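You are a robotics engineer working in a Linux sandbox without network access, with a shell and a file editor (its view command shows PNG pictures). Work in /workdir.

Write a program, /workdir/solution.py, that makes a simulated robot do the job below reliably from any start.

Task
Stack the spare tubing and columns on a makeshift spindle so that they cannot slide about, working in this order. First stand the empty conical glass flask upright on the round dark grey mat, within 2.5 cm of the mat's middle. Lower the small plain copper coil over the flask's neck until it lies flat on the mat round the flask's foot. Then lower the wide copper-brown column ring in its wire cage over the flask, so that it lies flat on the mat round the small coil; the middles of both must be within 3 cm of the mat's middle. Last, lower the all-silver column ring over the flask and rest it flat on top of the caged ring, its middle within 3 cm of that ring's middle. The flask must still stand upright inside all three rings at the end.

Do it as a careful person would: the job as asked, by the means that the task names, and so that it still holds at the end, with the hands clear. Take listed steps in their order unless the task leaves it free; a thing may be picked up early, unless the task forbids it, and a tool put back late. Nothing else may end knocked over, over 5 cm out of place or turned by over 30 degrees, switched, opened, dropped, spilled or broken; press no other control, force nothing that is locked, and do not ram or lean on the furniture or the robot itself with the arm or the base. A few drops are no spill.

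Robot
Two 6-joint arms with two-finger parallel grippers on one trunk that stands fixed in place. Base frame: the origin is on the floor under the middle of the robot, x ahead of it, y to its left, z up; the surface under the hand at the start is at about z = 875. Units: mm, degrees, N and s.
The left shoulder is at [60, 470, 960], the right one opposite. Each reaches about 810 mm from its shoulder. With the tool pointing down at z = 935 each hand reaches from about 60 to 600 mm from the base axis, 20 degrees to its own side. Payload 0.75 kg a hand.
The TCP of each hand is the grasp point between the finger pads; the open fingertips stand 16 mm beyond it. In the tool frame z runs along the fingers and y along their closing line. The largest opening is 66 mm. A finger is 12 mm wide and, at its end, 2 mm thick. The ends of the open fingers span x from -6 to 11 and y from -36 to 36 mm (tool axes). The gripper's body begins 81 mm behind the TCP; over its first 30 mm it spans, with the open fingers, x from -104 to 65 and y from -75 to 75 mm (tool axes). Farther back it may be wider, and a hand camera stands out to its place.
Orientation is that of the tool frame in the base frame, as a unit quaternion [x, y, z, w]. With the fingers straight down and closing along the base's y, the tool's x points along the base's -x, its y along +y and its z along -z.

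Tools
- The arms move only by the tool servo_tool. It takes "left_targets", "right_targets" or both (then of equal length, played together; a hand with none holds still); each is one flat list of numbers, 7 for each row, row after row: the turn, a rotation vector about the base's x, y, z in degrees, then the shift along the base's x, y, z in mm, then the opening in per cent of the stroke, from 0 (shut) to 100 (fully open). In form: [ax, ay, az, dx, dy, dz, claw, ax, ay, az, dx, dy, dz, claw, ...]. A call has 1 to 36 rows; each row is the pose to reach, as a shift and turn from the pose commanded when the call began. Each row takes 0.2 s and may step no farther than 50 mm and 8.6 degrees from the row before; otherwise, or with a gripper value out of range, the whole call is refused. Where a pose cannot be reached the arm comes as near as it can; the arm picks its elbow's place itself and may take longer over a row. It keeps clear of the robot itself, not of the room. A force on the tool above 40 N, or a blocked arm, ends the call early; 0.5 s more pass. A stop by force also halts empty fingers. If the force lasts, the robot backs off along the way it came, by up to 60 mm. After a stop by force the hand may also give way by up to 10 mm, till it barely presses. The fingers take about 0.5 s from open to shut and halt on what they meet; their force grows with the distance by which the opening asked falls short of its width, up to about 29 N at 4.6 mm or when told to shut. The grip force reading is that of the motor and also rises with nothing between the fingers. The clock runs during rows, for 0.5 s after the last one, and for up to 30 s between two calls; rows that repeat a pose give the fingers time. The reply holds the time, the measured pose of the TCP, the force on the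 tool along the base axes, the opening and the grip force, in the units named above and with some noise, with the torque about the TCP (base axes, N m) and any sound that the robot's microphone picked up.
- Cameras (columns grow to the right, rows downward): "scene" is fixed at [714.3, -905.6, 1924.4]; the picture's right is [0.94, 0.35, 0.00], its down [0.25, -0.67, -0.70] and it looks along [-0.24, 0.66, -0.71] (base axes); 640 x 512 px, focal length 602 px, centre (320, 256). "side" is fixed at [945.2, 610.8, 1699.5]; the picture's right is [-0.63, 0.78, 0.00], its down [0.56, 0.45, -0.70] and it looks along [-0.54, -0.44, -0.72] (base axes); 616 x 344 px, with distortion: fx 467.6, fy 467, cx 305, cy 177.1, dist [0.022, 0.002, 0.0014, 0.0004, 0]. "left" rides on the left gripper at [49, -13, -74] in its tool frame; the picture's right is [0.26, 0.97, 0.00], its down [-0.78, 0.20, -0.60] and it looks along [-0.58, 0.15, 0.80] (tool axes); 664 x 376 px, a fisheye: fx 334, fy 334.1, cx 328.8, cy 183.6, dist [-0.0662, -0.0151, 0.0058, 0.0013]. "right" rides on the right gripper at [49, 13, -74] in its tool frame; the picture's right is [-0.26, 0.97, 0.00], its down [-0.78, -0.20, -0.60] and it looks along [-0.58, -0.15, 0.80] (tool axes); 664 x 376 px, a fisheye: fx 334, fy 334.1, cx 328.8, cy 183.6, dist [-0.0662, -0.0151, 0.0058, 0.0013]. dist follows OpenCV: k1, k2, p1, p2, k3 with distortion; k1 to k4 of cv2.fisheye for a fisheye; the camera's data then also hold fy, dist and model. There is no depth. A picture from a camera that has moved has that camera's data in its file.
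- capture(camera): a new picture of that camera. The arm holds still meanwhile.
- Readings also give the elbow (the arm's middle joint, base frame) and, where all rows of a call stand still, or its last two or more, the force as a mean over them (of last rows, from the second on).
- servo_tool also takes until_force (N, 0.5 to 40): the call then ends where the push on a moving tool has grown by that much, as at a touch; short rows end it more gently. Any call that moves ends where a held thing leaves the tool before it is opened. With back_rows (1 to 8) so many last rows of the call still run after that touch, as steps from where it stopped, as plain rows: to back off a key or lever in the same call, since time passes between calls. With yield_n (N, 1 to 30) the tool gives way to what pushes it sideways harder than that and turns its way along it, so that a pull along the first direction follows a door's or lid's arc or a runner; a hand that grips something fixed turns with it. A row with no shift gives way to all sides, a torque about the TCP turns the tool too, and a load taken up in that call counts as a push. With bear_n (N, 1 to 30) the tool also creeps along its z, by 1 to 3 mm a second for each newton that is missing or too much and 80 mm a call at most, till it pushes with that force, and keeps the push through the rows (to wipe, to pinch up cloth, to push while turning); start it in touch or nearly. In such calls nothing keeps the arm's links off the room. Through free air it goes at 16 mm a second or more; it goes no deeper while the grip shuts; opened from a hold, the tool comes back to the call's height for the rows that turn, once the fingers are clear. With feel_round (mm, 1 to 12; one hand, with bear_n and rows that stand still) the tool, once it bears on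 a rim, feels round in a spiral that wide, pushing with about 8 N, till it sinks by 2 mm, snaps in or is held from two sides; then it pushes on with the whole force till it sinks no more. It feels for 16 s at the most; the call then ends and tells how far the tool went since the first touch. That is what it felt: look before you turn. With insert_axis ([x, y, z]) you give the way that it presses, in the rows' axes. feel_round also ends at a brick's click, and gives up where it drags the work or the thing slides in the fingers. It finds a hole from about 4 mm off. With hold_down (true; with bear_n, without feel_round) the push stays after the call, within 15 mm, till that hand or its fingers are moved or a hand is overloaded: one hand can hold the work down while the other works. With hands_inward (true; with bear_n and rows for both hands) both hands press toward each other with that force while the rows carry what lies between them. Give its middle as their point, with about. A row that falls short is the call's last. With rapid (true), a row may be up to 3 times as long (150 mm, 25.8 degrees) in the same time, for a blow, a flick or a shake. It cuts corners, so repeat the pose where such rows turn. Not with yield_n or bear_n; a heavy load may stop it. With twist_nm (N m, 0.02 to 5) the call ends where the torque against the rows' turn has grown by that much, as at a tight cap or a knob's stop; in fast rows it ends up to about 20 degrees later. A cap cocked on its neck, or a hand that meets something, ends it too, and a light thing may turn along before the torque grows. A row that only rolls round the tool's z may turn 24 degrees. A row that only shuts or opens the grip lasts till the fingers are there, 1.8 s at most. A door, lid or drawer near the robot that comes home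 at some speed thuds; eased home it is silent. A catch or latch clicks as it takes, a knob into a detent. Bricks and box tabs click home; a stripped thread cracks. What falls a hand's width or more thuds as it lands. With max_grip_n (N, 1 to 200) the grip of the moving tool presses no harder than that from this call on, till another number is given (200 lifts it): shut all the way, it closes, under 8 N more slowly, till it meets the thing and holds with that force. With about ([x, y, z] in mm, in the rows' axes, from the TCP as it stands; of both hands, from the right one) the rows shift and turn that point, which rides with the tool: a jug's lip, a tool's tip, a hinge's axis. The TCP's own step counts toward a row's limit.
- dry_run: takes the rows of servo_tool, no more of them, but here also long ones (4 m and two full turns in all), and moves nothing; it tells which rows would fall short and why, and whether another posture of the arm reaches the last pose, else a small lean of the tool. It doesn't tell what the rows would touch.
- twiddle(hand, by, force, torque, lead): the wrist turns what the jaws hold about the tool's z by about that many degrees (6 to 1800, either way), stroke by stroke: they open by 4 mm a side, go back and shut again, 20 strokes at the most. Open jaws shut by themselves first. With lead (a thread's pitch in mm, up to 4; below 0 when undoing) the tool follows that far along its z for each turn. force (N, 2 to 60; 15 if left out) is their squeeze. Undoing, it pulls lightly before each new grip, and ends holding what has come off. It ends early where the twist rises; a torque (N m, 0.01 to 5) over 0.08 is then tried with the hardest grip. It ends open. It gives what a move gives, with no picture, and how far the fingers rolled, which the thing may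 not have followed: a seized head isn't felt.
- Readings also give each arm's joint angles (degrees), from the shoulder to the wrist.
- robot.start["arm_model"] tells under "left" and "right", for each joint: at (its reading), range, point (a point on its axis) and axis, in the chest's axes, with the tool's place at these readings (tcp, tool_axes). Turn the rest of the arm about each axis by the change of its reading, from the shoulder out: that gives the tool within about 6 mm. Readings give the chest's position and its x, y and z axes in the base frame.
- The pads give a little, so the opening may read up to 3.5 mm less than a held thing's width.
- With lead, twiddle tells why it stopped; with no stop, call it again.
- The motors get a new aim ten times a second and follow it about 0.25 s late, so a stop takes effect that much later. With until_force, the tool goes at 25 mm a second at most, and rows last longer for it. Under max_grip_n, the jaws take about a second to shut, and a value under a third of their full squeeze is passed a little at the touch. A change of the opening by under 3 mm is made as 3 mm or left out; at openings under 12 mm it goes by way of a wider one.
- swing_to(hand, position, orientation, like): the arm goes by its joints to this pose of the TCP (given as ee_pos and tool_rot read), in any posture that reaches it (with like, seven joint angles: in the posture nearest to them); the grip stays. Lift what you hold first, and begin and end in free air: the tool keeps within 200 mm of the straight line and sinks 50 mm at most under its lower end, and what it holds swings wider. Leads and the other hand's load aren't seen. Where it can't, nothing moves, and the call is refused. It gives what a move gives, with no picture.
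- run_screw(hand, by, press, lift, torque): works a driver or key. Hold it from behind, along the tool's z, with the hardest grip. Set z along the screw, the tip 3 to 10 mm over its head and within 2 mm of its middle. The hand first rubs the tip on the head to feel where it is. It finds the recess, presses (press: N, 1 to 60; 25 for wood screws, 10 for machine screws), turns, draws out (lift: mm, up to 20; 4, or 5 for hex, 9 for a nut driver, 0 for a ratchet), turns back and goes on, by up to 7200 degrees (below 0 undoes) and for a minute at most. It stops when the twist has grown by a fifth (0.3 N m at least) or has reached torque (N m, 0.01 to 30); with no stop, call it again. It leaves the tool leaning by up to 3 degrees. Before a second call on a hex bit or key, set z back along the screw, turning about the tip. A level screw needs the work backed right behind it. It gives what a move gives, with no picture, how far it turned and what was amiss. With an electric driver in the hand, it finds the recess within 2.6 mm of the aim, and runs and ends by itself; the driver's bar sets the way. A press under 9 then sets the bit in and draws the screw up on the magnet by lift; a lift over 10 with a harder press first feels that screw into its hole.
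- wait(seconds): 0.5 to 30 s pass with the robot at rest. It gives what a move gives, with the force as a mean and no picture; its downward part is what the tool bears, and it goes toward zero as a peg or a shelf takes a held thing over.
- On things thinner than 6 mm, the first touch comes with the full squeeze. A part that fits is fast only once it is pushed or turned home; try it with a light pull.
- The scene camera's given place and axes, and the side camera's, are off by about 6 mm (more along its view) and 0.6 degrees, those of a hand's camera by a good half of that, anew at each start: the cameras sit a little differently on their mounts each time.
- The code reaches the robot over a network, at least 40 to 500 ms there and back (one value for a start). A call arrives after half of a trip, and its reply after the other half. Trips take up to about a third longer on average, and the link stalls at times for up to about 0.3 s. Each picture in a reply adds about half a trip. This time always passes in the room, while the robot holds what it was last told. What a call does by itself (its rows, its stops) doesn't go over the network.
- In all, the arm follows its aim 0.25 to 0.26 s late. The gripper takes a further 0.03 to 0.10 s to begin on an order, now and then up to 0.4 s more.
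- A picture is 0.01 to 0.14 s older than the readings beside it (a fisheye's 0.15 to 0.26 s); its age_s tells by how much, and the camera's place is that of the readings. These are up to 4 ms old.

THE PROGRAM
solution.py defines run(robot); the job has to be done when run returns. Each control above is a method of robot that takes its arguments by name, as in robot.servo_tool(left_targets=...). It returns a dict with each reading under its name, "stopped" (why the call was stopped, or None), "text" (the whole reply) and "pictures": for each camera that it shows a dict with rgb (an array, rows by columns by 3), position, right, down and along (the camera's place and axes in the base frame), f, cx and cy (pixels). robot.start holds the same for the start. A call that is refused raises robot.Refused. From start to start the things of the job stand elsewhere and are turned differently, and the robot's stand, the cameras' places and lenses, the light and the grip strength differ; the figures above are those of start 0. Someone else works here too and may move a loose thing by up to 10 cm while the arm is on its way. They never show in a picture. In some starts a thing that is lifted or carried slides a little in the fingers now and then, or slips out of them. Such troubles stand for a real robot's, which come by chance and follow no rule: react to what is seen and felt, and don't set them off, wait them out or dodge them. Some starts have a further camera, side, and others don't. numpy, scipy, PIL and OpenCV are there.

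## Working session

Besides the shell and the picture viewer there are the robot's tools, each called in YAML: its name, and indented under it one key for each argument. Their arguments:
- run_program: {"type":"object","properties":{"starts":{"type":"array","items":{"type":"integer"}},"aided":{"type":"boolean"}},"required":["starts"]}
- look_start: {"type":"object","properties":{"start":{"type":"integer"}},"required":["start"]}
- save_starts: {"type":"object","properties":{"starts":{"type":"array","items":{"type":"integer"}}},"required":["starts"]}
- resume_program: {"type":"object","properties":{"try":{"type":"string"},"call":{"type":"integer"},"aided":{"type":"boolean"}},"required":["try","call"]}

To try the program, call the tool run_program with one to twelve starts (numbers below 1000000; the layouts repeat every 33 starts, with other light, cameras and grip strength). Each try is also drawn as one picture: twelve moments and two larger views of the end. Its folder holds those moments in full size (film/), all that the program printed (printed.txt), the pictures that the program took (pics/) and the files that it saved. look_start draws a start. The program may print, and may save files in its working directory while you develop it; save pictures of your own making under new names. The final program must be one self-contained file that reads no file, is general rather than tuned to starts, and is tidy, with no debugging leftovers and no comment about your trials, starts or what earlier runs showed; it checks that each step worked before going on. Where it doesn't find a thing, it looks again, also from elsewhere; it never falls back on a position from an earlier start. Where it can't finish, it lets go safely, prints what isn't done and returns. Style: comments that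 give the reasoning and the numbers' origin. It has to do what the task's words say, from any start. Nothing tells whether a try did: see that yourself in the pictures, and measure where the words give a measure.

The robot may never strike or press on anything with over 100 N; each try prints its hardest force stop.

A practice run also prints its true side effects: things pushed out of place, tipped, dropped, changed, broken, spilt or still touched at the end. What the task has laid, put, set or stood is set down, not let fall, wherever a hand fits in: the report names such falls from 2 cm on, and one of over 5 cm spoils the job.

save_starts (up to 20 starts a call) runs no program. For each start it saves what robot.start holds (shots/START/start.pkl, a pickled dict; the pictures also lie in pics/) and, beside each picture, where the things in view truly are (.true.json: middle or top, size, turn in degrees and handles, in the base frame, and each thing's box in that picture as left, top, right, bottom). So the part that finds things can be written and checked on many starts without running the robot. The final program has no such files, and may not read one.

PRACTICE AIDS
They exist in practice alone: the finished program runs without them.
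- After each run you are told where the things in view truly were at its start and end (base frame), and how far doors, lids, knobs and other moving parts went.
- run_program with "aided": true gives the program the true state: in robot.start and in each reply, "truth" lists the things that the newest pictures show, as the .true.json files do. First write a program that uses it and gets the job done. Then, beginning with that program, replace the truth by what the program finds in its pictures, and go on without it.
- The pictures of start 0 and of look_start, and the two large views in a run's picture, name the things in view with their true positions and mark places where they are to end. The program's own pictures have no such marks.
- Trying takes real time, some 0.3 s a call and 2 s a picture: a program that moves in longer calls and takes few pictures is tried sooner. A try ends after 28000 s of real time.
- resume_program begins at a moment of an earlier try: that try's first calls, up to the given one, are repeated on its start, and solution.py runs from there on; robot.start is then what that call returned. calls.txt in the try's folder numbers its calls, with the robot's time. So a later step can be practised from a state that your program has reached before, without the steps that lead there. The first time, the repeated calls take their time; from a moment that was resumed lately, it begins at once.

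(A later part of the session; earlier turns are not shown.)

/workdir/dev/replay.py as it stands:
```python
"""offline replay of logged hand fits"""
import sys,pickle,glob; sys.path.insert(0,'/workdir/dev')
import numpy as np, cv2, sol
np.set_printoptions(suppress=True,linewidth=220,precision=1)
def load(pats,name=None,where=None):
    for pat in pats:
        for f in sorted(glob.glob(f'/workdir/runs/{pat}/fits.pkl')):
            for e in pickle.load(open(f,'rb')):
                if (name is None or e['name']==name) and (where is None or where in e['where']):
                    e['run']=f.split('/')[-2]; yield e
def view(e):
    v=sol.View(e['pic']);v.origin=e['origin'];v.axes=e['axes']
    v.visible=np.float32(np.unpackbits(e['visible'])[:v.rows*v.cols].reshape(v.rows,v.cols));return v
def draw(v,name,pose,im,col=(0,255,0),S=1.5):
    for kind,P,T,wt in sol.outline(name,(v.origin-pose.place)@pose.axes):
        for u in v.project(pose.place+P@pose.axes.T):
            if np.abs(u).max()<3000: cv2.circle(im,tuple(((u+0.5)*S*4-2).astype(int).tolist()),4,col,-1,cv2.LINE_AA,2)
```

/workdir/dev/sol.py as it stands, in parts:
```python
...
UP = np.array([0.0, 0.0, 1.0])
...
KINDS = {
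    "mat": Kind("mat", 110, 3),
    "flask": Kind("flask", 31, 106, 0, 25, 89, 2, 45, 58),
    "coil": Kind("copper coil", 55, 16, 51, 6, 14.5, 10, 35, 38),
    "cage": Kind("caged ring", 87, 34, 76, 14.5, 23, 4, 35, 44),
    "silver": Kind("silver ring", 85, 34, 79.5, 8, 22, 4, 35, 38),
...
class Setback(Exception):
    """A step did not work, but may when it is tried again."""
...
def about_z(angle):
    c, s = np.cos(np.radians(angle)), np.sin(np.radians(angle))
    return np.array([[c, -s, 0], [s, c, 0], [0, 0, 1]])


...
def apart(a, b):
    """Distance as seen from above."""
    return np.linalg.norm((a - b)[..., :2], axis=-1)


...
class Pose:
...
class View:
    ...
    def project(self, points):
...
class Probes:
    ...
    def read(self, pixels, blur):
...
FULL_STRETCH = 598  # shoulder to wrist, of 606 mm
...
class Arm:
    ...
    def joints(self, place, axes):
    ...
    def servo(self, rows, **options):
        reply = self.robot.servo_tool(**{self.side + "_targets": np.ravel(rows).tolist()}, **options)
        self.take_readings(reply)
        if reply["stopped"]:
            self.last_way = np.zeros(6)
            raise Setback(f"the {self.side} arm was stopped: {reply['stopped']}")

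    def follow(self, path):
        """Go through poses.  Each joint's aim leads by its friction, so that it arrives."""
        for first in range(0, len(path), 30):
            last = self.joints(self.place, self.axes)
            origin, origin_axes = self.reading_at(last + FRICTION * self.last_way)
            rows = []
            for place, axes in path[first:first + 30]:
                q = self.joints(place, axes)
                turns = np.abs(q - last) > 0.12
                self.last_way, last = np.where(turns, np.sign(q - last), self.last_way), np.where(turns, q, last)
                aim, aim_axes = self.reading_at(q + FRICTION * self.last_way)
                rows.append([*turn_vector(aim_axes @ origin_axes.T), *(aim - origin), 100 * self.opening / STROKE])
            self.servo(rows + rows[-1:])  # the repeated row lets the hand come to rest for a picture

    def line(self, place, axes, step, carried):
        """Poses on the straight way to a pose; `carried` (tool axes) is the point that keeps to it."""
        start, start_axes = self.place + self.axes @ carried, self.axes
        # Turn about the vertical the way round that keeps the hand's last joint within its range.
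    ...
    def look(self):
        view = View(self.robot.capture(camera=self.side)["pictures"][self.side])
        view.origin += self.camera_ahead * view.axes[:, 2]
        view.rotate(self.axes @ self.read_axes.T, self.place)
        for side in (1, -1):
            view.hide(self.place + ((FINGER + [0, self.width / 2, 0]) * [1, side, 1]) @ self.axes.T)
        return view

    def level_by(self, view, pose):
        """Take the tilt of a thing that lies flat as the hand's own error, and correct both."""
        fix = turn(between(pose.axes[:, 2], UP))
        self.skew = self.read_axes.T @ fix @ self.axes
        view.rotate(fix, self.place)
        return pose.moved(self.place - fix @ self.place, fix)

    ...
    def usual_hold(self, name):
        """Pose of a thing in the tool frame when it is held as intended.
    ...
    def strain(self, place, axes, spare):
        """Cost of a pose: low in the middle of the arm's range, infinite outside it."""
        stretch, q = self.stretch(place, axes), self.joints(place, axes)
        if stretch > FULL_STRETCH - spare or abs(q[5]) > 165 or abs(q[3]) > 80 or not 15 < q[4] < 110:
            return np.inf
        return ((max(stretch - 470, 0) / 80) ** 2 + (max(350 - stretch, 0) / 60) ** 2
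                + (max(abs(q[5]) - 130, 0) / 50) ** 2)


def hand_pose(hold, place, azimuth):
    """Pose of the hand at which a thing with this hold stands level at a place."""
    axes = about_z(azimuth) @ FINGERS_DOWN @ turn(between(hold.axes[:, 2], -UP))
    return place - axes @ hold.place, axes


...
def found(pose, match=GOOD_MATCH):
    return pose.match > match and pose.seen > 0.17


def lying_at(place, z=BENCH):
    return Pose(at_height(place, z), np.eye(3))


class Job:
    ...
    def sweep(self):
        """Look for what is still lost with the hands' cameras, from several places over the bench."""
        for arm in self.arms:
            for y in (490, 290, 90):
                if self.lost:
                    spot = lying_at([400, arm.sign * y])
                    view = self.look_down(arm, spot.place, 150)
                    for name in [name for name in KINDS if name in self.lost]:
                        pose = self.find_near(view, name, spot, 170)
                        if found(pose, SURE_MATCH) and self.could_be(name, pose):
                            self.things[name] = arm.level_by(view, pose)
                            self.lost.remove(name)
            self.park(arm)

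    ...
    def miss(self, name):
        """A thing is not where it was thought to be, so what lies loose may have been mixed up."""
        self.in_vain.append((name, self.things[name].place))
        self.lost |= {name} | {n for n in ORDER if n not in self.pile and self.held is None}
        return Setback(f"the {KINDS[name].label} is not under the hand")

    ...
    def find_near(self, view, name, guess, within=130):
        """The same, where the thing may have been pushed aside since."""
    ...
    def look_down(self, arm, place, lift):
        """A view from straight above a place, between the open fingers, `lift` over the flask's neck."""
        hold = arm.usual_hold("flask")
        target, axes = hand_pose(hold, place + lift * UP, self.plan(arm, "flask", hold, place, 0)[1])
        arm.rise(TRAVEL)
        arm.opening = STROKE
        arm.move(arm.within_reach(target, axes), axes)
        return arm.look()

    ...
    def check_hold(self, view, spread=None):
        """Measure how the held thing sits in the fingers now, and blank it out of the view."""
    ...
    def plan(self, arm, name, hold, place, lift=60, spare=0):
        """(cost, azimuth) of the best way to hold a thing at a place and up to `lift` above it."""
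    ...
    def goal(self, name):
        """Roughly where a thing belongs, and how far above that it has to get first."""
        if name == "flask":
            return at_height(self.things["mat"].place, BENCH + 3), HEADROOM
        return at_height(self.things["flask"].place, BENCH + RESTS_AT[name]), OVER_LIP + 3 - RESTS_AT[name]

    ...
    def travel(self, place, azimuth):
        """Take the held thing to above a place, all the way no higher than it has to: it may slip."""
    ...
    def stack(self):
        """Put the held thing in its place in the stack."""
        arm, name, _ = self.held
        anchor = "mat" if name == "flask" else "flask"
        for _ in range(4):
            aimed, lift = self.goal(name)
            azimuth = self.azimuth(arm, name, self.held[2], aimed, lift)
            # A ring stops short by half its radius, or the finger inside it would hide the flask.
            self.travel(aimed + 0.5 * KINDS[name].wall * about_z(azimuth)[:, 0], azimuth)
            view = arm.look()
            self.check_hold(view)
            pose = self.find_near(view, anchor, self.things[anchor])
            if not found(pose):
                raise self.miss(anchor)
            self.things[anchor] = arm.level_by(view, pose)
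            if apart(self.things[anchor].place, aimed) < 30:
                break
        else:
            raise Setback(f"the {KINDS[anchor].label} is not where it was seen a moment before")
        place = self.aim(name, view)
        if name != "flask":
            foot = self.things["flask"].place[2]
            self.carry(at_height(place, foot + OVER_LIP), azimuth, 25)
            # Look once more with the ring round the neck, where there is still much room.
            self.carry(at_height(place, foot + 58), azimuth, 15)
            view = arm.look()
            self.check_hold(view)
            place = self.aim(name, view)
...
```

```bash
cd /workdir; grep -h "first_fault.* flask\|sight.* flask" runs/01[012]*/log.txt | awk '{for(i=1;i<=NF;i++) if($i=="m") print $(i+1)}' | sort | uniq -c; grep "first_fault.* flask\|sight.* flask" runs/01[012]*/log.txt | grep "m 0.[0-3]" | sed 's/runs\///; s/log.txt: *//; s/find_near\/refind//' | cut -c1-200
```

```text
      1 0.03
      1 0.04
      2 0.05
      1 0.08
      1 0.09
      1 0.12
      1 0.14
      1 0.15
      1 0.17
      1 0.18
      1 0.21
      1 0.22
      1 0.26
      1 0.28
      1 0.30
      2 0.33
      2 0.34
      1 0.36
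      3 0.37
      6 0.38
     14 0.39
     15 0.40
     16 0.41
     15 0.42
     14 0.43
      7 0.44
      7 0.45
      3 0.46
      6 0.47
      6 0.48
      4 0.49
      3 0.50
      5 0.51
      3 0.52
      1 0.54
      2 0.59
010_start2/fit#6 pick/sight/ flask [547.5 247.9 879.7] d[35.  21.3  4.7] tilt [-0. -7.] m 0.03 s 1.00 true-off [ 75.5 -74.1   4.7] t0
010_start2/fit#6 pick/sight/ flask [635.9 114.2 903.8] d[ 8.9 -4.9 28.8] tilt [ 1.6 -3.1] m 0.28 s 0.90 true-off [ 163.9 -207.8   28.8] t0
010_start2/fit#6 pick/sight/ flask [654.9 246.4 881.2] d[ 3.9 -1.6  6.2] tilt [-1.3 -1.5] m 0.08 s 0.59 true-off [182.9 -75.6   6.2] t0
010_start2/fit#6 pick/sight/ flask [652.6 101.  848.7] d[  7.6  -0.1 -26.3] tilt [3.2 0. ] m 0.30 s 0.81 true-off [ 180.6 -221.   -26.3] t0
010_start2/fit#9 pick/sight/ flask [615.7 110.1 858.2] d[-35.3  17.6  -7.2] tilt [1.7 3.1] m 0.05 s 1.00 true-off [ 143.7 -211.9  -16.8] t0
010_start2/fit#9 pick/sight/ flask [723.4  62.7 860.3] d[11.9 -3.3 -5.2] tilt [-0.5 -4.6] m 0.18 s 1.00 true-off [ 251.4 -259.3  -14.7] t0
010_start6/fit#6 pick/sight/ flask [471.3 189.6 908.5] d[ -6.6 -40.3  33.5] tilt [-5.3 -2. ] m 0.17 s 0.93 true-off [-0.7 41.6 33.5] t0
010_start6/fit#6 pick/sight/ flask [457.  361.9 878.2] d[ 5.7 -3.6  3.2] tilt [-0.4 -2.8] m 0.12 s 0.59 true-off [-15.  213.9   3.2] t0
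011_start10/fit#52 stack/inspect/first_fault/ flask [389.7  10.9 876.6] d[ 3.3 22.8  3.9] tilt [ 4.3 -0.1] m 0.39 s 1.00 true-off [-1.3 10.9 -1.4] t0
011_start10/fit#103 stack/inspect/first_fault/ flask [394.6  -6.3 870. ] d[-7.1 10.5 -5.3] tilt [2. 1.] m 0.39 s 1.00 true-off [ 3.6 -2.3 -8. ] t0
011_start11/fit#26 stack/inspect/first_fault/ flask [392.2   4.7 878.4] d[-3.4  1.2 -2.4] tilt [1.2 0.6] m 0.39 s 1.00 true-off [4.2 5.7 0.4] t0
011_start11/fit#112 stack/inspect/first_fault/ flask [381.    5.9 876.5] d[ 4.  -5.7 -0.1] tilt [-1.2  0. ] m 0.39 s 1.00 true-off [-6.   5.9 -1.5] t0
011_start13/fit#6 fetch/pick/sight/ flask [540.5 193.7 879.2] d[25.4 24.4  4.2] tilt [ 2.1 -3. ] m 0.05 s 0.93 true-off [ 77.5 -62.3   4.2] t0
011_start13/fit#6 fetch/pick/sight/ flask [656.6  64.4 855.2] d[ 15.1 -15.4 -19.8] tilt [0.8 2.6] m 0.22 s 0.96 true-off [ 193.6 -191.6  -19.8] t0
011_start13/fit#6 fetch/pick/sight/ flask [622.  285.6 878.8] d[-4.6 -1.2  3.8] tilt [-1.4 -2.6] m 0.14 s 0.59 true-off [159.   29.6   3.8] t0
011_start13/fit#6 fetch/pick/sight/ flask [567.4 246.8 873.3] d[-5.2  5.  -1.7] tilt [1.8 4. ] m 0.15 s 0.68 true-off [104.4  -9.2  -1.7] t0
011_start14/fit#6 fetch/pick/sight/ flask [466.6 122.3 869. ] d[-40.  -47.1  -6. ] tilt [-11.1   4.6] m 0.21 s 1.00 true-off [ 4.6  9.3 -6. ] t0
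011_start14/fit#6 fetch/pick/sight/ flask [667.   66.4 846.8] d[ 30.8 -13.6 -28.2] tilt [3.1 0.3] m 0.26 s 1.00 true-off [205.  -46.6 -28.2] t0
011_start14/fit#6 fetch/pick/sight/ flask [466.8 123.1 873.8] d[-10.3 -28.9  -1.2] tilt [ 0.9 -1.8] m 0.33 s 0.91 true-off [ 4.8 10.1 -1.2] t0
011_start14/fit#55 stack/inspect/first_fault/ flask [396.  -42.  873.3] d[2.4 7.4 1. ] tilt [ 2.3 -1.2] m 0.39 s 1.00 true-off [ 7.   6.  -4.7] t0
011_start15/fit#6 fetch/pick/sight/ flask [467.4  38.8 877.3] d[16.6 -7.2  2.3] tilt [-2.1 -2. ] m 0.04 s 1.00 true-off [-29.6  39.8   2.3] t0
011_start15/fit#6 fetch/pick/sight/ flask [429.6 162.  883.3] d[-0.7 -7.6  8.3] tilt [1.3 1.5] m 0.09 s 0.74 true-off [-67.4 163.    8.3] t0
011_start16/fit#26 stack/inspect/first_fault/ flask [384.6 -56.7 876.5] d[-3.7 -0.9 -1.6] tilt [-0.4  0.7] m 0.39 s 1.00 true-off [-4.4 -5.7 -1.5] t0
011_start16/fit#55 stack/inspect/first_fault/ flask [386.2 -58.3 875.7] d[ 0.3 -4.1 -4.4] tilt [-0.   0.2] m 0.37 s 1.00 true-off [-2.8 -5.3 -2.3] t0
011_start16/fit#79 stack/inspect/first_fault/ flask [388.4 -61.5 876.5] d[ 4.3 -2.4 -0.7] tilt [-0.1 -0.3] m 0.39 s 1.00 true-off [-0.6 -4.5 -1.5] t0
011_start16/fit#105 stack/inspect/first_fault/ flask [386.4 -57.6 874.2] d[-12.6  -4.   -5.4] tilt [-1.6  1.9] m 0.38 s 1.00 true-off [-2.6 -0.6 -3.8] t0
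011_start2/fit#95 stack/inspect/first_fault/ flask [388.1 -30.  884.6] d[15.1  1.5  4.4] tilt [ 0.4 -2.7] m 0.36 s 1.00 true-off [ 6.1 -8.   6.6] t0
011_start2/fit#123 stack/inspect/first_fault/ flask [390.7 -29.9 866.7] d[-4.6  7.7 -1.3] tilt [1.8 1.6] m 0.39 s 1.00 true-off [  8.7  -7.9 -11.3] t0
011_start9/fit#55 stack/inspect/first_fault/ flask [346.8 -91.6 882.3] d[ 1.8 -0.2  3.2] tilt [-0.8 -0.8] m 0.39 s 1.00 true-off [ -6.2 -12.6   4.3] t0
012_start18/fit#158 stack/inspect/first_fault/ flask [357.4 -39.4 876.7] d[-8.9 -2.  -2.5] tilt [-0.7  0.9] m 0.39 s 1.00 true-off [ 4.4  4.6 -1.3] t0
012_start20/fit#6 fetch/pick/sight/ flask [505.  209.8 870. ] d[-10.4 -11.3  -5. ] tilt [-0.4  0. ] m 0.33 s 1.00 true-off [ 0.  -4.2 -5. ] t0
012_start20/fit#25 stack/inspect/first_fault/ flask [384.7  -2.1 879.9] d[ 6.5  0.  -1.1] tilt [ 0.3 -1.6] m 0.38 s 1.00 true-off [ 3.7 -3.1  1.9] t0
012_start20/fit#52 stack/inspect/first_fault/ flask [379.1  -2.9 879.8] d[0.2 2.4 0.9] tilt [ 0.1 -0.1] m 0.38 s 1.00 true-off [-1.9 -3.9  1.8] t0
012_start20/fit#76 stack/inspect/first_fault/ flask [379.   -4.1 880.9] d[0.7 2.5 2.2] tilt [-0.3 -0.1] m 0.39 s 1.00 true-off [-2.  -5.1  2.9] t0
012_start20/fit#102 stack/inspect/first_fault/ flask [373.5  10.6 875. ] d[-6.   1.6 -1. ] tilt [1.  0.4] m 0.38 s 1.00 true-off [-7.5  9.6 -3. ] t0
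012_start21/fit#25 stack/inspect/first_fault/ flask [407.4 -77.2 877.5] d[ 5.7  9.1 -2.5] tilt [ 1.9 -1.4] m 0.38 s 1.00 true-off [-1.6 -6.2 -0.5] t0
012_start21/fit#109 stack/inspect/first_fault/ flask [415.6 -68.7 872.6] d[ 4.  15.5 -2.5] tilt [ 4.3 -0.2] m 0.39 s 1.00 true-off [ 6.6  2.3 -5.4] t0
012_start22/fit#26 stack/inspect/first_fault/ flask [ 405.8 -117.9  877.5] d[-0.9 -5.1 -1.5] tilt [-1.8  0.1] m 0.39 s 1.00 true-off [-3.2 -3.9 -0.5] t0
012_start23/fit#6 fetch/pick/sight/ flask [458.5 189.4 867.2] d[-3.7 -2.6 -7.8] tilt [-1.2 -0.1] m 0.34 s 1.00 true-off [ 3.5 -1.6 -7.8] t0
012_start23/fit#24 stack/inspect/first_fault/ flask [431.8 -55.  875.7] d[-0.8  0.8 -3.3] tilt [0.7 0.2] m 0.37 s 1.00 true-off [ 2.8  3.  -2.3] t0
012_start23/fit#60 stack/inspect/first_fault/ flask [431.  -58.3 876.6] d[-2.3 -1.6 -1.2] tilt [-0.5  0.3] m 0.39 s 1.00 true-off [ 2.  -0.3 -1.4] t0
012_start23/fit#84 stack/inspect/first_fault/ flask [429.  -60.6 876.2] d[-5.  -1.9 -1.9] tilt [-1.1  0.7] m 0.38 s 1.00 true-off [-0.  -2.6 -1.8] t0
012_start23/fit#112 stack/inspect/first_fault/ flask [426.3 -54.2 871.5] d[ 0.2 -2.8 -2.8] tilt [-0.   0.5] m 0.37 s 1.00 true-off [-2.7  4.8 -6.5] t0
012_start24/fit#47 stack/inspect/first_fault/ flask [ 417.6 -187.1  876.1] d[  5.9 -11.7  -3. ] tilt [-2.8 -1.3] m 0.34 s 1.00 true-off [ 1.6  0.9 -1.9] t0
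```

```bash
cd /workdir; cat > dev/t18.py <<'E'
import sys; sys.path.insert(0,'/workdir/dev')
import replay, numpy as np, cv2, sol
from sol import *
want=[('012_start24',47),('012_start23',6),('012_start20',6),('011_start2',95),('011_start10',52),('012_start21',109)]
ims=[]
for run,i in want:
    e=[e for e in replay.load([run],'flask') if e['id']==i][0]
    v=replay.view(e);p=Pose(*e['res']);S=4
    im=cv2.resize(np.uint8(np.clip(e['pic']['rgb'][:,:,::-1]*1.3,0,255)),None,fx=S,fy=S,interpolation=cv2.INTER_CUBIC)
    replay.draw(v,'flask',p,im,S=S)
    c=(v.project(p.place+40*UP)*S).astype(int);ims.append(im[max(c[1]-200,0):][:400,max(c[0]-220,0):][:,:440])
cv2.imwrite('dev/m1.png',np.vstack([np.hstack(ims[:3]),np.hstack(ims[3:])]))
E
python dev/t18.py
```

```text
(no output)
```

View /workdir/dev/m1.png

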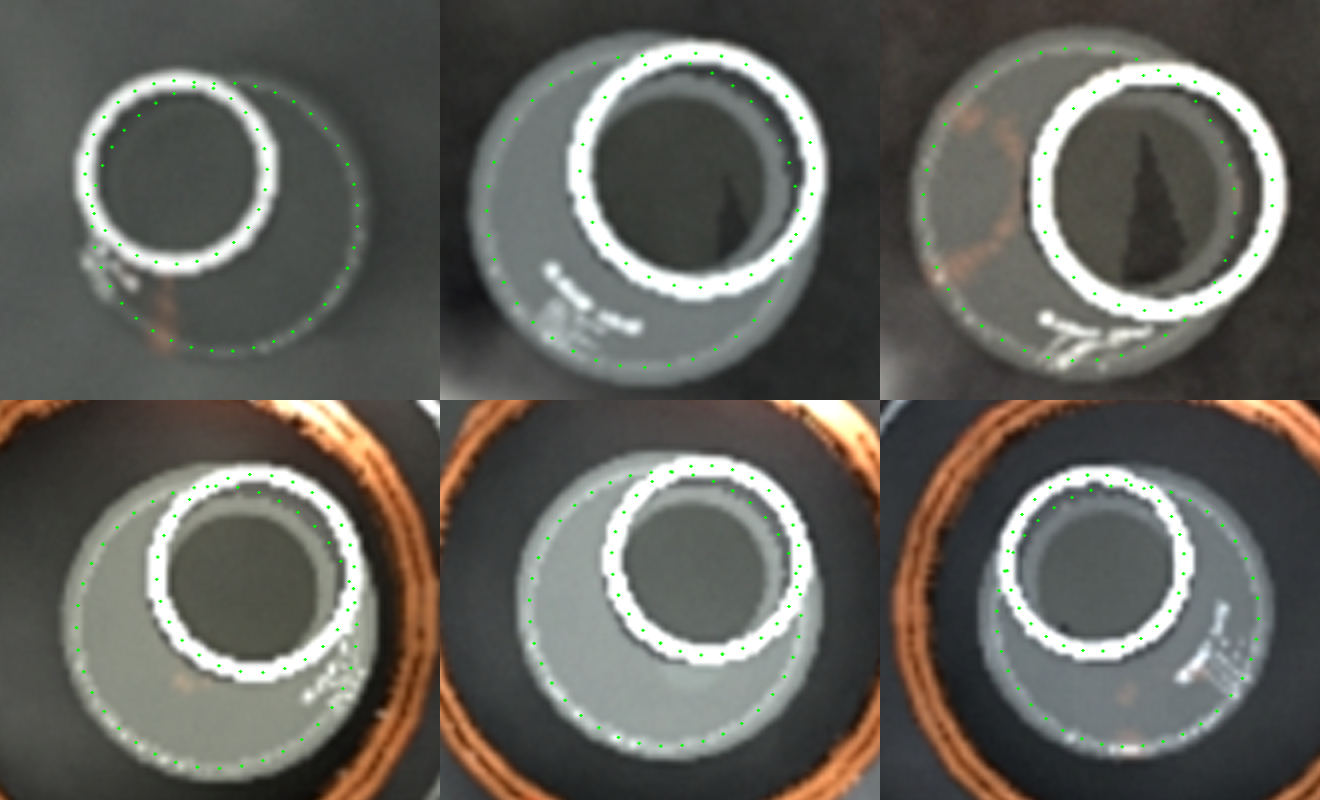

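```bash
cd /workdir; awk '{ if (match($0,/#[0-9]+/)) n=substr($0,RSTART+1,RLENGTH-1)+0; if (n>=72 && n<=102) print }' runs/012_start24/log.txt | grep -v "fit#" | sed 's/flask:.*coil:[^ ]*//' | cut -c1-330; cat runs/012_start24/printed.txt; cat dev/plan1.py
```

```text
#72 128s put_aside/put_on_bench/let_go/grip r n3 [367.4 -74.2 895.1] F [-0.4  0.7  6.6] w 15.8 0.0 q [ 64  22 101 -47  43 -97]   
#73 130s put_aside/put_on_bench/let_go/move r n5 [366.4 -75.1 931. ] F [ 0.9 -2.2 -9.6] w 15.8 0.0 q [  64   19   98  -42   49 -103]   
#74 132s put_aside/put_on_bench/let_go/rise/move r n6 [ 367.1  -71.5 1054.8] F [ 0.  -0.6 -9.9] w 15.8 0.1 q [  64   13   81  -33   66 -118]   
#75 139s sweep/look_down/move l n31 [ 395.5  492.  1110.1] F [13.   6.2  5.4] w 65.9 0.0 q [-27  -6  97  41  95  90]   
#76 140s sweep/look_down/move l n3 [ 398.3  492.5 1113.6] F [12.   6.3  5.2] w 65.9 0.0 q [-28 -11 103  45  86  95]   
#78 144s sweep/look_down/move l n31 [ 401.2  434.8 1112.2] F [-17.1  -3.6  -8.1] w 65.9 0.0 q [-10  15  71  36 125  57]   ['left hand out of reach, approached as far as the arm can: row 13 (row 13: joint 5 at its end (1 is at the shoulder); short by 4.0 mm and 5.0 degrees)']
#79 146s take_stock r n0 [ 367.7  -71.2 1061.7] F [ 2.6  5.8 -2.2] w 15.8 0.1 q [  64   13   81  -33   67 -119]   
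#80 152s survey/park/move r n24 [ 319.4 -470.6 1105.3] F [13.7  0.8  9.4] w 15.8 0.0 q [  2 -16  99  -3 101 -60]   
#81 153s survey/park/move l n22 [ 401.9  435.  1109.9] F [-5.8 -2.2 -2.1] w 65.9 0.0 q [-10  16  71  34 125  56]   ['left hand out of reach, approached as far as the arm can: row 1 (row 1: joint 5 at its end (1 is at the shoulder); short by 6.0 mm and 4.0 degrees)']
survey {'mat': ([410.0, -173.0], 0.34), 'flask': ([413.0, -177.0], 0.34), 'coil': ([358.0, -27.0], 0.0), 'cage': ([401.0, 379.0], 0.47), 'silver': ([392.0, -417.0], 0.4)}
#84 158s sweep/look_down/move l n14 [ 399.9  492.1 1106.4] F [12.3  6.7  4.4] w 65.9 0.1 q [-28 -10 103  45  86  95]   
#86 162s sweep/look_down/move l n31 [ 401.4  436.2 1106.9] F [-16.9  -3.1  -8.2] w 65.9 0.1 q [-10  16  71  34 125  57]   ['left hand out of reach, approached as far as the arm can: row 13 (row 13: joint 5 at its end (1 is at the shoulder); short by 4.0 mm and 6.0 degrees)']
#87 164s take_stock r n0 [ 317.8 -470.8 1104.6] F [5.1 0.2 0.1] w 15.8 0.0 q [  2 -17  99  -3 100 -60]   
#88 165s survey/park/move l n22 [ 401.6  436.5 1104.5] F [-13.4  -2.8  -6.8] w 65.9 0.0 q [-10  16  71  34 125  56]   ['left hand out of reach, approached as far as the arm can: row 1 (row 1: joint 5 at its end (1 is at the shoulder); short by 5.0 mm and 4.0 degrees)']
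survey {'mat': ([410.0, -173.0], 0.34), 'flask': ([413.0, -177.0], 0.34), 'coil': ([358.0, -27.0], 0.0), 'cage': ([401.0, 379.0], 0.47), 'silver': ([392.0, -417.0], 0.4)}
#91 171s sweep/look_down/move l n14 [ 399.6  493.  1105.7] F [10.7  7.   4.2] w 65.9 0.1 q [-28 -10 103  45  87  94]   
#93 175s sweep/look_down/move l n31 [ 400.4  435.3 1106.9] F [-15.7  -3.1  -6.9] w 65.9 0.1 q [-10  16  72  34 125  57]   ['left hand out of reach, approached as far as the arm can: row 13 (row 13: joint 5 at its end (1 is at the shoulder); short by 4.0 mm and 6.0 degrees)']
#94 177s take_stock r n0 [ 317.5 -470.8 1105.5] F [4.3 0.3 0.5] w 15.8 0.1 q [  2 -17  99  -3 100 -60]   
#95 178s survey/park/move l n22 [ 401.9  435.7 1103.8] F [-16.4  -3.2  -8.9] w 65.9 0.1 q [-10  16  71  34 125  56]   ['left hand out of reach, approached as far as the arm can: row 1 (row 1: joint 5 at its end (1 is at the shoulder); short by 5.0 mm and 4.0 degrees)']
survey {'mat': ([410.0, -173.0], 0.34), 'flask': ([413.0, -177.0], 0.34), 'coil': ([358.0, -27.0], 0.0), 'cage': ([401.0, 379.0], 0.47), 'silver': ([392.0, -417.0], 0.4)}
#98 183s sweep/look_down/move l n14 [ 399.8  491.9 1107.5] F [12.9  6.5  4.5] w 65.9 0.1 q [-28 -10 103  44  87  95]   
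#100 187s sweep/look_down/move l n31 [ 401.6  435.6 1106.8] F [-17.1  -3.7  -8. ] w 65.9 0.2 q [-10  16  71  34 125  57]   ['left hand out of reach, approached as far as the arm can: row 13 (row 13: joint 5 at its end (1 is at the shoulder); short by 4.0 mm and 5.0 degrees)']
#101 189s take_stock r n0 [ 317.1 -470.7 1106.2] F [ 3.3 -0.2  0.3] w 15.8 0.1 q [  2 -17  99  -3 100 -60]   
#102 190s withdraw/park/move l n22 [ 402.5  435.2 1103.9] F [-17.   -3.2  -7.8] w 65.9 0.1 q [ -9  16  71  34 125  55]   ['left hand out of reach, approached as far as the arm can: row 1 (row 1: joint 5 at its end (1 is at the shoulder); short by 5.0 mm and 4.0 degrees)']
END {'flask': ([415.0, -190.0, 931.0], 0), 'mat': ([411.0, -186.0, 876.0], 0), 'coil': ([364.0, -41.0, 884.0], 2), 'cage': ([398.0, 372.0, 892.0], 0), 'silver': ([391.0, -415.0, 892.0], 0)}
Setback: the flask is not under the hand
Setback: row 1 steps farther than a row can; nothing moved
Setback: row 1 steps farther than a row can; nothing moved
Setback: row 1 steps farther than a row can; nothing moved
Setback: row 1 steps farther than a row can; nothing moved
Not done, or not seen to be right: copper coil, caged ring, silver ring
import sys; sys.path.insert(0,'/workdir/dev')
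from base import truth,start
from sol import *
from wrap import NM
class R: pass
for s in range(33):
    r=R();r.start=start(s);T=truth(s);j=Job(r)
    j.things={k:Pose(at_height(T[v]['centre'],BENCH),np.eye(3)) for k,v in NM.items()}
    for a in j.arms: a.place=a.shoulder+[260,0,140];a.read_axes=about_z(-60*a.sign)@FINGERS_DOWN
    mat=j.things['mat'].place;line=f"{s:2d} {mat[:2]}"
    for n in ORDER:
        p=j.things[n].place
        f=np.array([j.cost(a,n,p) for a in j.arms]);put=np.array([j.cost(a,n,*j.goal(n)) for a in j.arms]);i=int(np.argmin(f+put))
        if np.isfinite((f+put)[i]):
            a=j.arms[i];line+=f" | {a.side[0]} {f[i]:.1f}@{j.plan(a,n,a.usual_hold(n),p)[1]} {put[i]:.1f}@{j.plan(a,n,a.usual_hold(n),*j.goal(n))[1]}"
        else:
            i=int(np.argmin(f));a=j.arms[i]
            try: sp=j.free_place(n,j.arms);b=j.arms[1-i];line+=f" | {n} RELAY {(sp-mat)[:2].round()} {j.cost(a,n,sp):.1f} {j.cost(b,n,sp):.1f} {put[1-i]:.1f}"
            except Setback: line+=' | FAIL'
        j.things[n]=Pose(mat+RESTS_AT[n]*UP,np.eye(3))
    print(line)
```

```bash
cd /workdir; grep -c "left the tool" runs/0{06,07,08,09,10,11,12}*/log.txt | grep -v ":0"; grep -h "out of reach" runs/0{09,10,11}*/log.txt | cut -c1-100,200-420 | head; python - <<'E'
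import re,glob,numpy as np,collections
d=collections.defaultdict(list)
for f in glob.glob('/workdir/runs/01[12]*/log.txt'):
    if 'start24' in f: continue
    for l in open(f):
        m=re.match(r'#\d+ \d+s (\S+) ([lr]) .* q \[([^\]]*)\]',l)
        if m and 'park' not in m[1]:
            q=list(map(int,m[3].split()));d[m[2]].append(q)
for k,v in d.items():
    v=np.array(v);print(k,v.min(0),v.max(0),np.percentile(v[:,5],[1,5,50,95,99]))
E
```

```text
runs/009_start1/log.txt:2
runs/009_start6/log.txt:2
runs/010_start1/log.txt:4
runs/010_start12/log.txt:2
runs/010_start6/log.txt:2
runs/010_start8/log.txt:2
runs/012_start22/log.txt:2
#101 163s put_on_bench/set_down/grip l n3 [407.6 118.5 908.6] F [ 1.4 -2.3  2.6] w 28.6 0.1 q [ 57  as far as the arm can: row 1 (row 1: the arm can't take that pose from this posture; short by 0.0 mm and 3.0 degrees)"]
r [  -1  -19   47  -51   18 -161] [ 73  41 125   1 109 -18] [-152.84 -143.2   -97.    -35.    -21.08]
l [  17   -7   24  -58   24 -158] [ 74  48 128 -12 113 -20] [-151.  -145.  -112.   -32.3  -23. ]grep: runs/006*/log.txt: No such file or directory
```

```bash
cd /workdir; cp dev/sol.py dev/sol_012.py; python dev/plan1.py > dev/o1.txt; python - <<'E'
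p='/workdir/dev/sol.py';s=open(p).read()
def rep(a,b):
    global s
    assert s.count(a)==1,(s.count(a),a)
    s=s.replace(a,b)
rep('''            self.servo(rows + rows[-1:])  # the repeated row lets the hand come to rest for a picture
''','''            self.servo(rows + rows[-1:])  # the repeated row lets the hand come to rest for a picture
            if np.linalg.norm(self.place - place) > 40:  # soft joints leave 15 mm at most
                self.last_way = np.zeros(6)
                raise Setback(f"the {self.side} arm cannot go that way")
''')
rep('''        """Cost of a pose: low in the middle of the arm's range, infinite outside it."""
        stretch, q = self.stretch(place, axes), self.joints(place, axes)
        if stretch > FULL_STRETCH - spare or abs(q[5]) > 165 or abs(q[3]) > 80 or not 15 < q[4] < 110:
''','''        """Cost of a pose: low in the middle of the arm's range, infinite outside it.

        The hand keeps to one half of its roll: on the way to the other, the wrist bends too far.
        """
        stretch, q = self.stretch(place, axes), self.joints(place, axes)
        if stretch > FULL_STRETCH - spare or not (10 < self.sign * q[5] < 165 and abs(q[3]) < 80 and 15 < q[4] < 110):
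''')
rep('''        hold = arm.usual_hold("flask")
        target, axes = hand_pose(hold, place + lift * UP, self.plan(arm, "flask", hold, place, 0)[1])
''','''        bearing = np.degrees(np.arctan2(*(place - arm.shoulder)[1::-1]))
        target, axes = hand_pose(arm.usual_hold("flask"), place + lift * UP, bearing - 140 * arm.sign)
''')
rep('''        """Look for what is still lost with the hands' cameras, from several places over the bench."""
        for arm in self.arms:
            for y in (490, 290, 90):
                if self.lost:
                    spot = lying_at([400, arm.sign * y])
''','''        """Look for what is still lost with the hands' cameras: where it last was, then all over the bench."""
        last = [self.things[name].place for name in KINDS if name in self.lost and name in self.things]
        for arm in self.arms:
            places = [place for place in last if arm.sign * place[1] >= 0]
            for place in places + [(400, arm.sign * y) for y in (90, 290, 490)]:
                if self.lost:
                    spot = lying_at(place)
''')
rep('''        anchor = "mat" if name == "flask" else "flask"
        for _ in range(4):
            aimed, lift = self.goal(name)
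            azimuth = self.azimuth(arm, name, self.held[2], aimed, lift)
            # A ring stops short by half its radius, or the finger inside it would hide the flask.
            self.travel(aimed + 0.5 * KINDS[name].wall * about_z(azimuth)[:, 0], azimuth)
            view = arm.look()
            self.check_hold(view)
            pose = self.find_near(view, anchor, self.things[anchor])
            if not found(pose):
                raise self.miss(anchor)
            self.things[anchor] = arm.level_by(view, pose)
            if apart(self.things[anchor].place, aimed) < 30:
                break
        else:
            raise Setback(f"the {KINDS[anchor].label} is not where it was seen a moment before")
''','''        anchor = "mat" if name == "flask" else "flask"
        # A ring stops short, back from the flask and toward the fingers by these shares of its radius:
        # from there neither its own wall nor the finger inside it hides much of the flask.
        for back, aside in ((0.85, 0.55), (0.75, 0.7)) * 2:
            aimed, lift = self.goal(name)
            azimuth = self.azimuth(arm, name, self.held[2], aimed, lift)
            self.travel(aimed + KINDS[name].wall * about_z(azimuth) @ [back, -arm.sign * aside, 0], azimuth)
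            view = arm.look()
            self.check_hold(view)
            pose = self.find_near(view, anchor, self.things[anchor])
            if found(pose):
                self.things[anchor] = arm.level_by(view, pose)
                if apart(self.things[anchor].place, aimed) < 30:
                    break
        else:
            raise self.miss(anchor)
''')
open(p,'w').write(s)
E
python dev/plan1.py > dev/o2.txt; diff dev/o1.txt dev/o2.txt; cat dev/o2.txt
```

```text
 0 [442. -16.] | l 0.2@190 1.0@150 | l 0.0@220 1.2@160 | l 0.1@290 0.9@170 | r 0.0@110 0.5@185
 1 [390.   0.] | l 0.1@210 0.3@150 | l 0.0@210 0.4@165 | l 0.0@265 0.3@175 | r 0.1@120 0.3@185
 2 [377. -18.] | l 0.2@200 0.4@145 | l 0.0@220 0.5@160 | l 0.3@300 0.4@170 | r 0.1@100 0.2@175
 3 [424. -54.] | l 0.1@215 1.7@145 | l 0.0@215 1.9@160 | l 0.0@270 1.5@165 | r 0.0@125 0.2@170
 4 [ 427. -125.] | flask RELAY [-45. 123.] 0.4 0.3 0.1 | r 2.1@205 0.1@155 | cage RELAY [  0. 187.] 0.1 2.0 0.1 | r 0.1@90 0.1@145
 5 [ 426. -145.] | r 4.2@215 0.1@160 | r 4.0@210 0.1@150 | cage RELAY [  0. 187.] 0.1 1.3 0.0 | r 0.1@95 0.0@135
 6 [404. -15.] | l 0.1@205 0.5@145 | l 0.0@215 0.7@160 | l 0.1@265 0.5@170 | r 0.2@75 0.3@180
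 7 [433. -40.] | l 0.2@190 1.4@145 | l 0.0@220 1.7@160 | l 0.0@250 1.3@165 | r 0.2@90 0.3@180
 8 [413. -63.] | l 0.3@175 1.7@140 | l 0.1@215 2.0@160 | l 0.0@260 1.6@165 | r 0.0@105 0.1@165
 9 [350. -75.] | l 0.2@195 1.0@140 | l 0.0@220 1.3@155 | l 0.1@270 1.0@165 | r 0.0@95 0.0@150
10 [390.   0.] | l 0.1@200 0.3@150 | l 0.0@210 0.4@165 | l 0.2@295 0.3@175 | r 0.0@130 0.3@185
11 [390.   0.] | l 0.2@200 0.3@150 | l 0.1@240 0.4@165 | l 0.3@295 0.3@175 | r 0.0@135 0.3@185
12 [428.  -6.] | l 0.2@195 0.6@150 | l 0.0@230 0.8@160 | l 0.1@285 0.6@170 | r 0.0@115 0.5@190
13 [350. -42.] | l 0.2@190 0.4@140 | l 0.0@215 0.6@160 | l 0.2@295 0.5@170 | r 0.1@90 0.1@160
14 [390. -50.] | l 0.3@175 1.0@140 | l 0.0@210 1.2@160 | l 0.2@285 0.9@165 | r 0.1@105 0.1@165
15 [ 390. -150.] | r 1.9@215 0.1@150 | coil RELAY [-34. 192.] 0.1 0.4 0.0 | cage RELAY [  0. 227.] 0.0 1.1 0.0 | r 0.3@85 0.0@135
16 [390. -50.] | l 0.3@170 1.0@140 | l 0.0@215 1.2@160 | l 0.1@260 0.9@165 | r 0.1@80 0.1@165
17 [402. -51.] | l 0.1@195 1.2@145 | l 0.0@220 1.4@160 | l 0.4@300 1.1@165 | r 0.1@90 0.2@165
18 [366. -48.] | l 0.3@175 0.6@140 | l 0.0@220 0.8@160 | l 0.2@290 0.6@165 | r 0.1@120 0.1@160
19 [397. -23.] | l 0.1@225 0.6@145 | l 0.1@250 0.7@160 | l 0.2@295 0.5@170 | r 0.2@70 0.2@180
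20 [377.   0.] | l 0.2@195 0.3@155 | l 0.0@220 0.4@165 | l 0.3@295 0.3@175 | r 0.0@135 0.3@185
21 [405. -74.] | l 0.2@185 1.9@140 | r 1.9@205 0.2@170 | l 0.0@240 1.8@165 | r 0.2@65 0.1@160
22 [ 409. -112.] | r 3.5@210 0.1@170 | r 0.8@205 0.1@155 | cage RELAY [-32. 184.] 0.0 1.1 0.0 | r 0.1@75 0.1@145
23 [429. -57.] | l 0.1@205 1.9@145 | l 0.0@215 2.1@160 | l 0.0@240 1.7@165 | r 0.1@85 0.2@170
24 [ 411. -183.] | flask RELAY [-30. 168.] 0.4 0.3 0.1 | r 1.0@205 0.0@130 | cage RELAY [  0. 227.] 0.1 0.7 0.0 | r 0.3@90 0.0@130
25 [390.   0.] | l 0.2@185 0.3@150 | l 0.0@225 0.4@165 | l 0.0@270 0.3@175 | r 0.1@110 0.3@185
26 [459. -19.] | l 0.4@170 1.4@150 | l 0.0@230 1.6@160 | l 0.1@270 1.3@170 | r 0.0@120 0.6@185
27 [ 375. -143.] | l 0.2@185 4.5@135 | coil RELAY [-34. 192.] 0.1 0.4 0.0 | cage RELAY [  0. 227.] 0.0 1.1 0.0 | r 0.1@75 0.0@135
28 [390.   0.] | l 0.2@190 0.3@150 | l 0.0@210 0.4@165 | l 0.1@275 0.3@175 | r 0.1@95 0.3@185
29 [ 443. -152.] | flask RELAY [-76. 131.] 0.4 0.2 0.1 | r 1.6@205 0.1@150 | cage RELAY [-36. 204.] 0.1 0.8 0.0 | r 0.1@90 0.1@135
30 [328.  -8.] | l 0.2@190 0.2@155 | l 0.0@215 0.2@165 | l 0.1@270 0.2@175 | r 0.0@130 0.1@175
31 [ 379. -118.] | l 0.4@165 3.1@135 | r 1.4@200 0.0@150 | l 0.1@280 3.0@165 | r 0.3@60 0.0@135
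32 [406. -14.] | l 0.2@200 0.5@145 | l 0.0@215 0.7@160 | l 0.1@265 0.5@170 | r 0.1@100 0.3@185
```

```bash
cd /workdir; grep -h "stack/aim" runs/012*/log.txt | grep fit# | sed 's/stack\/aim\/refind//' | cut -c1-170; grep -h "^\*\* moved" runs/0{09,10,11,12}*/log.txt | python -c "
import sys,re,numpy as np
for l in sys.stdin:
    a=re.findall(r'\[([^\]]*)\]',l);d=np.linalg.norm(np.subtract(eval(a[0]),eval(a[1])))
    if d>20: print(l.strip(),int(d))
"
```

```text
   fit#64  coil [397.2 -52.6 882.4] d[-5.1  2.1  1.2] tilt [-0.3 -0.2] m 0.45 s 0.38 true-off [ 0.2 -1.6  4.4] t0
   fit#67  coil [399.9 -49.5 883.3] d[-2.4  5.3  2.1] tilt [-1.1 -0.1] m 0.50 s 0.35 true-off [2.9 1.5 5.3] t0
   fit#89  cage [389.7 -42.8 875.9] d[-7.8  0.8  2.3] tilt [ 1.  -0.4] m 0.49 s 0.29 true-off [-5.3  9.2 -2.1] t0
   fit#92  cage [389.8 -45.8 875.1] d[-7.7 -2.2  1.5] tilt [ 1.4 -0.4] m 0.49 s 0.29 true-off [-5.2  6.2 -2.9] t0
   fit#118  coil [354.7 -46.3 879.1] d[-2.8  3.9 -0.4] tilt [0.1 0.1] m 0.36 s 0.17 true-off [ 4.7 -8.3  1.1] t0
   fit#121  coil [354.9 -44.7 877.8] d[-2.5  5.5 -1.7] tilt [-0.3  0.2] m 0.46 s 0.35 true-off [ 4.9 -6.7 -0.2] t0
   fit#145  cage [363.4 -31.6 879.6] d[-2.9  5.8  0.4] tilt [ 0.3 -0.4] m 0.37 s 0.30 true-off [13.4  7.4  1.6] t0
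   fit#148  cage [362.3 -31.2 877.8] d[-4.   6.2 -1.4] tilt [ 0.6 -0.4] m 0.43 s 0.30 true-off [12.3  7.8 -0.2] t0
   fit#73  coil [399.4 -25.7 876.7] d[-2.6  1.5 -1.7] tilt [ 0.2 -0.1] m 0.39 s 0.16 true-off [-2.6 -7.7 -1.3] t0
   fit#76  coil [401.3 -23.  874.6] d[-1.9  2.9 -1.3] tilt [ 0.1 -0.2] m 0.52 s 0.20 true-off [-0.7 -5.  -3.4] t0
   fit#79  coil [398.9 -20.  876. ] d[-4.3  5.8  0. ] tilt [-0.7 -0.6] m 0.49 s 0.28 true-off [-3.1 -2.  -2. ] t0
   fit#102  cage [403.3 -15.2 877.4] d[-3.6  4.6  1.5] tilt [ 1.  -0.5] m 0.47 s 0.26 true-off [ 1.3  4.8 -0.6] t0
   fit#105  cage [402.9 -16.  876.6] d[-3.9  3.8  0.7] tilt [ 1.4 -0.5] m 0.54 s 0.30 true-off [ 0.9  4.  -1.4] t0
   fit#64  coil [376.   -5.1 879.5] d[-2.3  1.5  0.8] tilt [0.1 0.1] m 0.41 s 0.33 true-off [-3.  -8.1  1.5] t0
   fit#67  coil [375.3  -2.5 880. ] d[-3.   4.1  1.3] tilt [-1.   0.4] m 0.48 s 0.37 true-off [-3.7 -5.5  2. ] t0
   fit#89  cage [375.7   9.1 877.3] d[-3.9  0.1  1.3] tilt [ 1.1 -0.6] m 0.43 s 0.30 true-off [-2.3  8.1 -0.7] t0
   fit#92  cage [373.7   9.3 876.5] d[-5.9  0.2  0.5] tilt [ 1.  -0.5] m 0.50 s 0.32 true-off [-4.3  8.3 -1.5] t0
   fit#66  coil [403.9 -90.7 880.8] d[-1.  -6.8 -0.6] tilt [-0.2 -0.2] m 0.46 s 0.26 true-off [ -4.1 -13.7   2.8] t0
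   fit#70  coil [402.3 -90.5 880.7] d[-2.5 -6.6 -0.7] tilt [-0.7 -0.2] m 0.47 s 0.33 true-off [ -5.7 -13.5   2.7] t0
   fit#94  cage [409.1 -82.8 875.8] d[-2.5  1.4  0.7] tilt [-0.2 -0.9] m 0.42 s 0.38 true-off [  2.1 -12.8  -2.2] t0
   fit#99  cage [409.5 -83.6 875.2] d[-2.1  0.7  0. ] tilt [ 0.8 -1.1] m 0.44 s 0.36 true-off [  2.5 -13.6  -2.8] t0
   fit#86  coil [ 401.3 -128.1  887.4] d[-5.2 -4.9 -0.3] tilt [-0.2 -0.5] m 0.41 s 0.40 true-off [ -2.7 -11.1   9.4] t0
   fit#90  coil [ 399.4 -128.5  887.7] d[-7.  -5.3  0. ] tilt [-1.1 -0.3] m 0.48 s 0.35 true-off [ -4.6 -11.5   9.7] t0
   fit#113  cage [ 402.  -102.   881.7] d[-4.4  0.8  2.9] tilt [ 0.7 -0.6] m 0.47 s 0.30 true-off [-4.   9.   3.7] t0
   fit#116  cage [ 402.5 -104.   879.2] d[-3.8 -1.2  0.4] tilt [ 1.1 -0.5] m 0.49 s 0.29 true-off [-3.5  7.   1.2] t0
   fit#72  coil [430.3 -54.3 878. ] d[-3.7  4.4 -0.2] tilt [0.1 0.2] m 0.42 s 0.26 true-off [ 4.3 -1.3 -0. ] t0
   fit#75  coil [430.2 -52.8 878.8] d[-3.8  5.9  0.6] tilt [-0.6 -0.1] m 0.50 s 0.35 true-off [4.2 0.2 0.8] t0
   fit#97  cage [421.2 -46.9 875.3] d[-4.9  4.5  1. ] tilt [ 1.  -0.9] m 0.46 s 0.29 true-off [-3.8  6.1 -2.7] t0
   fit#100  cage [422.3 -47.4 872.6] d[-3.8  4.  -1.6] tilt [ 0.8 -0.5] m 0.44 s 0.32 true-off [-2.7  5.6 -5.4] t0
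** moved mat [390.0, 0.0, 876.0] -> [339.0, -107.0, 876.0] tilt 0 at call 15 118
** moved silver [436.0, -402.0, 892.0] -> [412.0, -452.0, 892.0] tilt 0 at call 135 55
** moved silver [412.0, -453.0, 892.0] -> [393.0, -491.0, 892.0] tilt 0 at call 137 42
** moved flask [514.0, 233.0, 928.0] -> [472.0, 322.0, 928.0] tilt 0 at call 5 98
** moved flask [478.0, 221.0, 928.0] -> [473.0, 160.0, 928.0] tilt 0 at call 5 61
** moved flask [502.0, 184.0, 928.0] -> [463.0, 256.0, 928.0] tilt 0 at call 5 81
** moved flask [516.0, 150.0, 928.0] -> [462.0, 113.0, 928.0] tilt 0 at call 5 65
** moved flask [451.0, 36.0, 928.0] -> [497.0, -1.0, 928.0] tilt 0 at call 5 59
** moved coil [350.0, 150.0, 883.0] -> [392.0, 127.0, 883.0] tilt 0 at call 27 47
```

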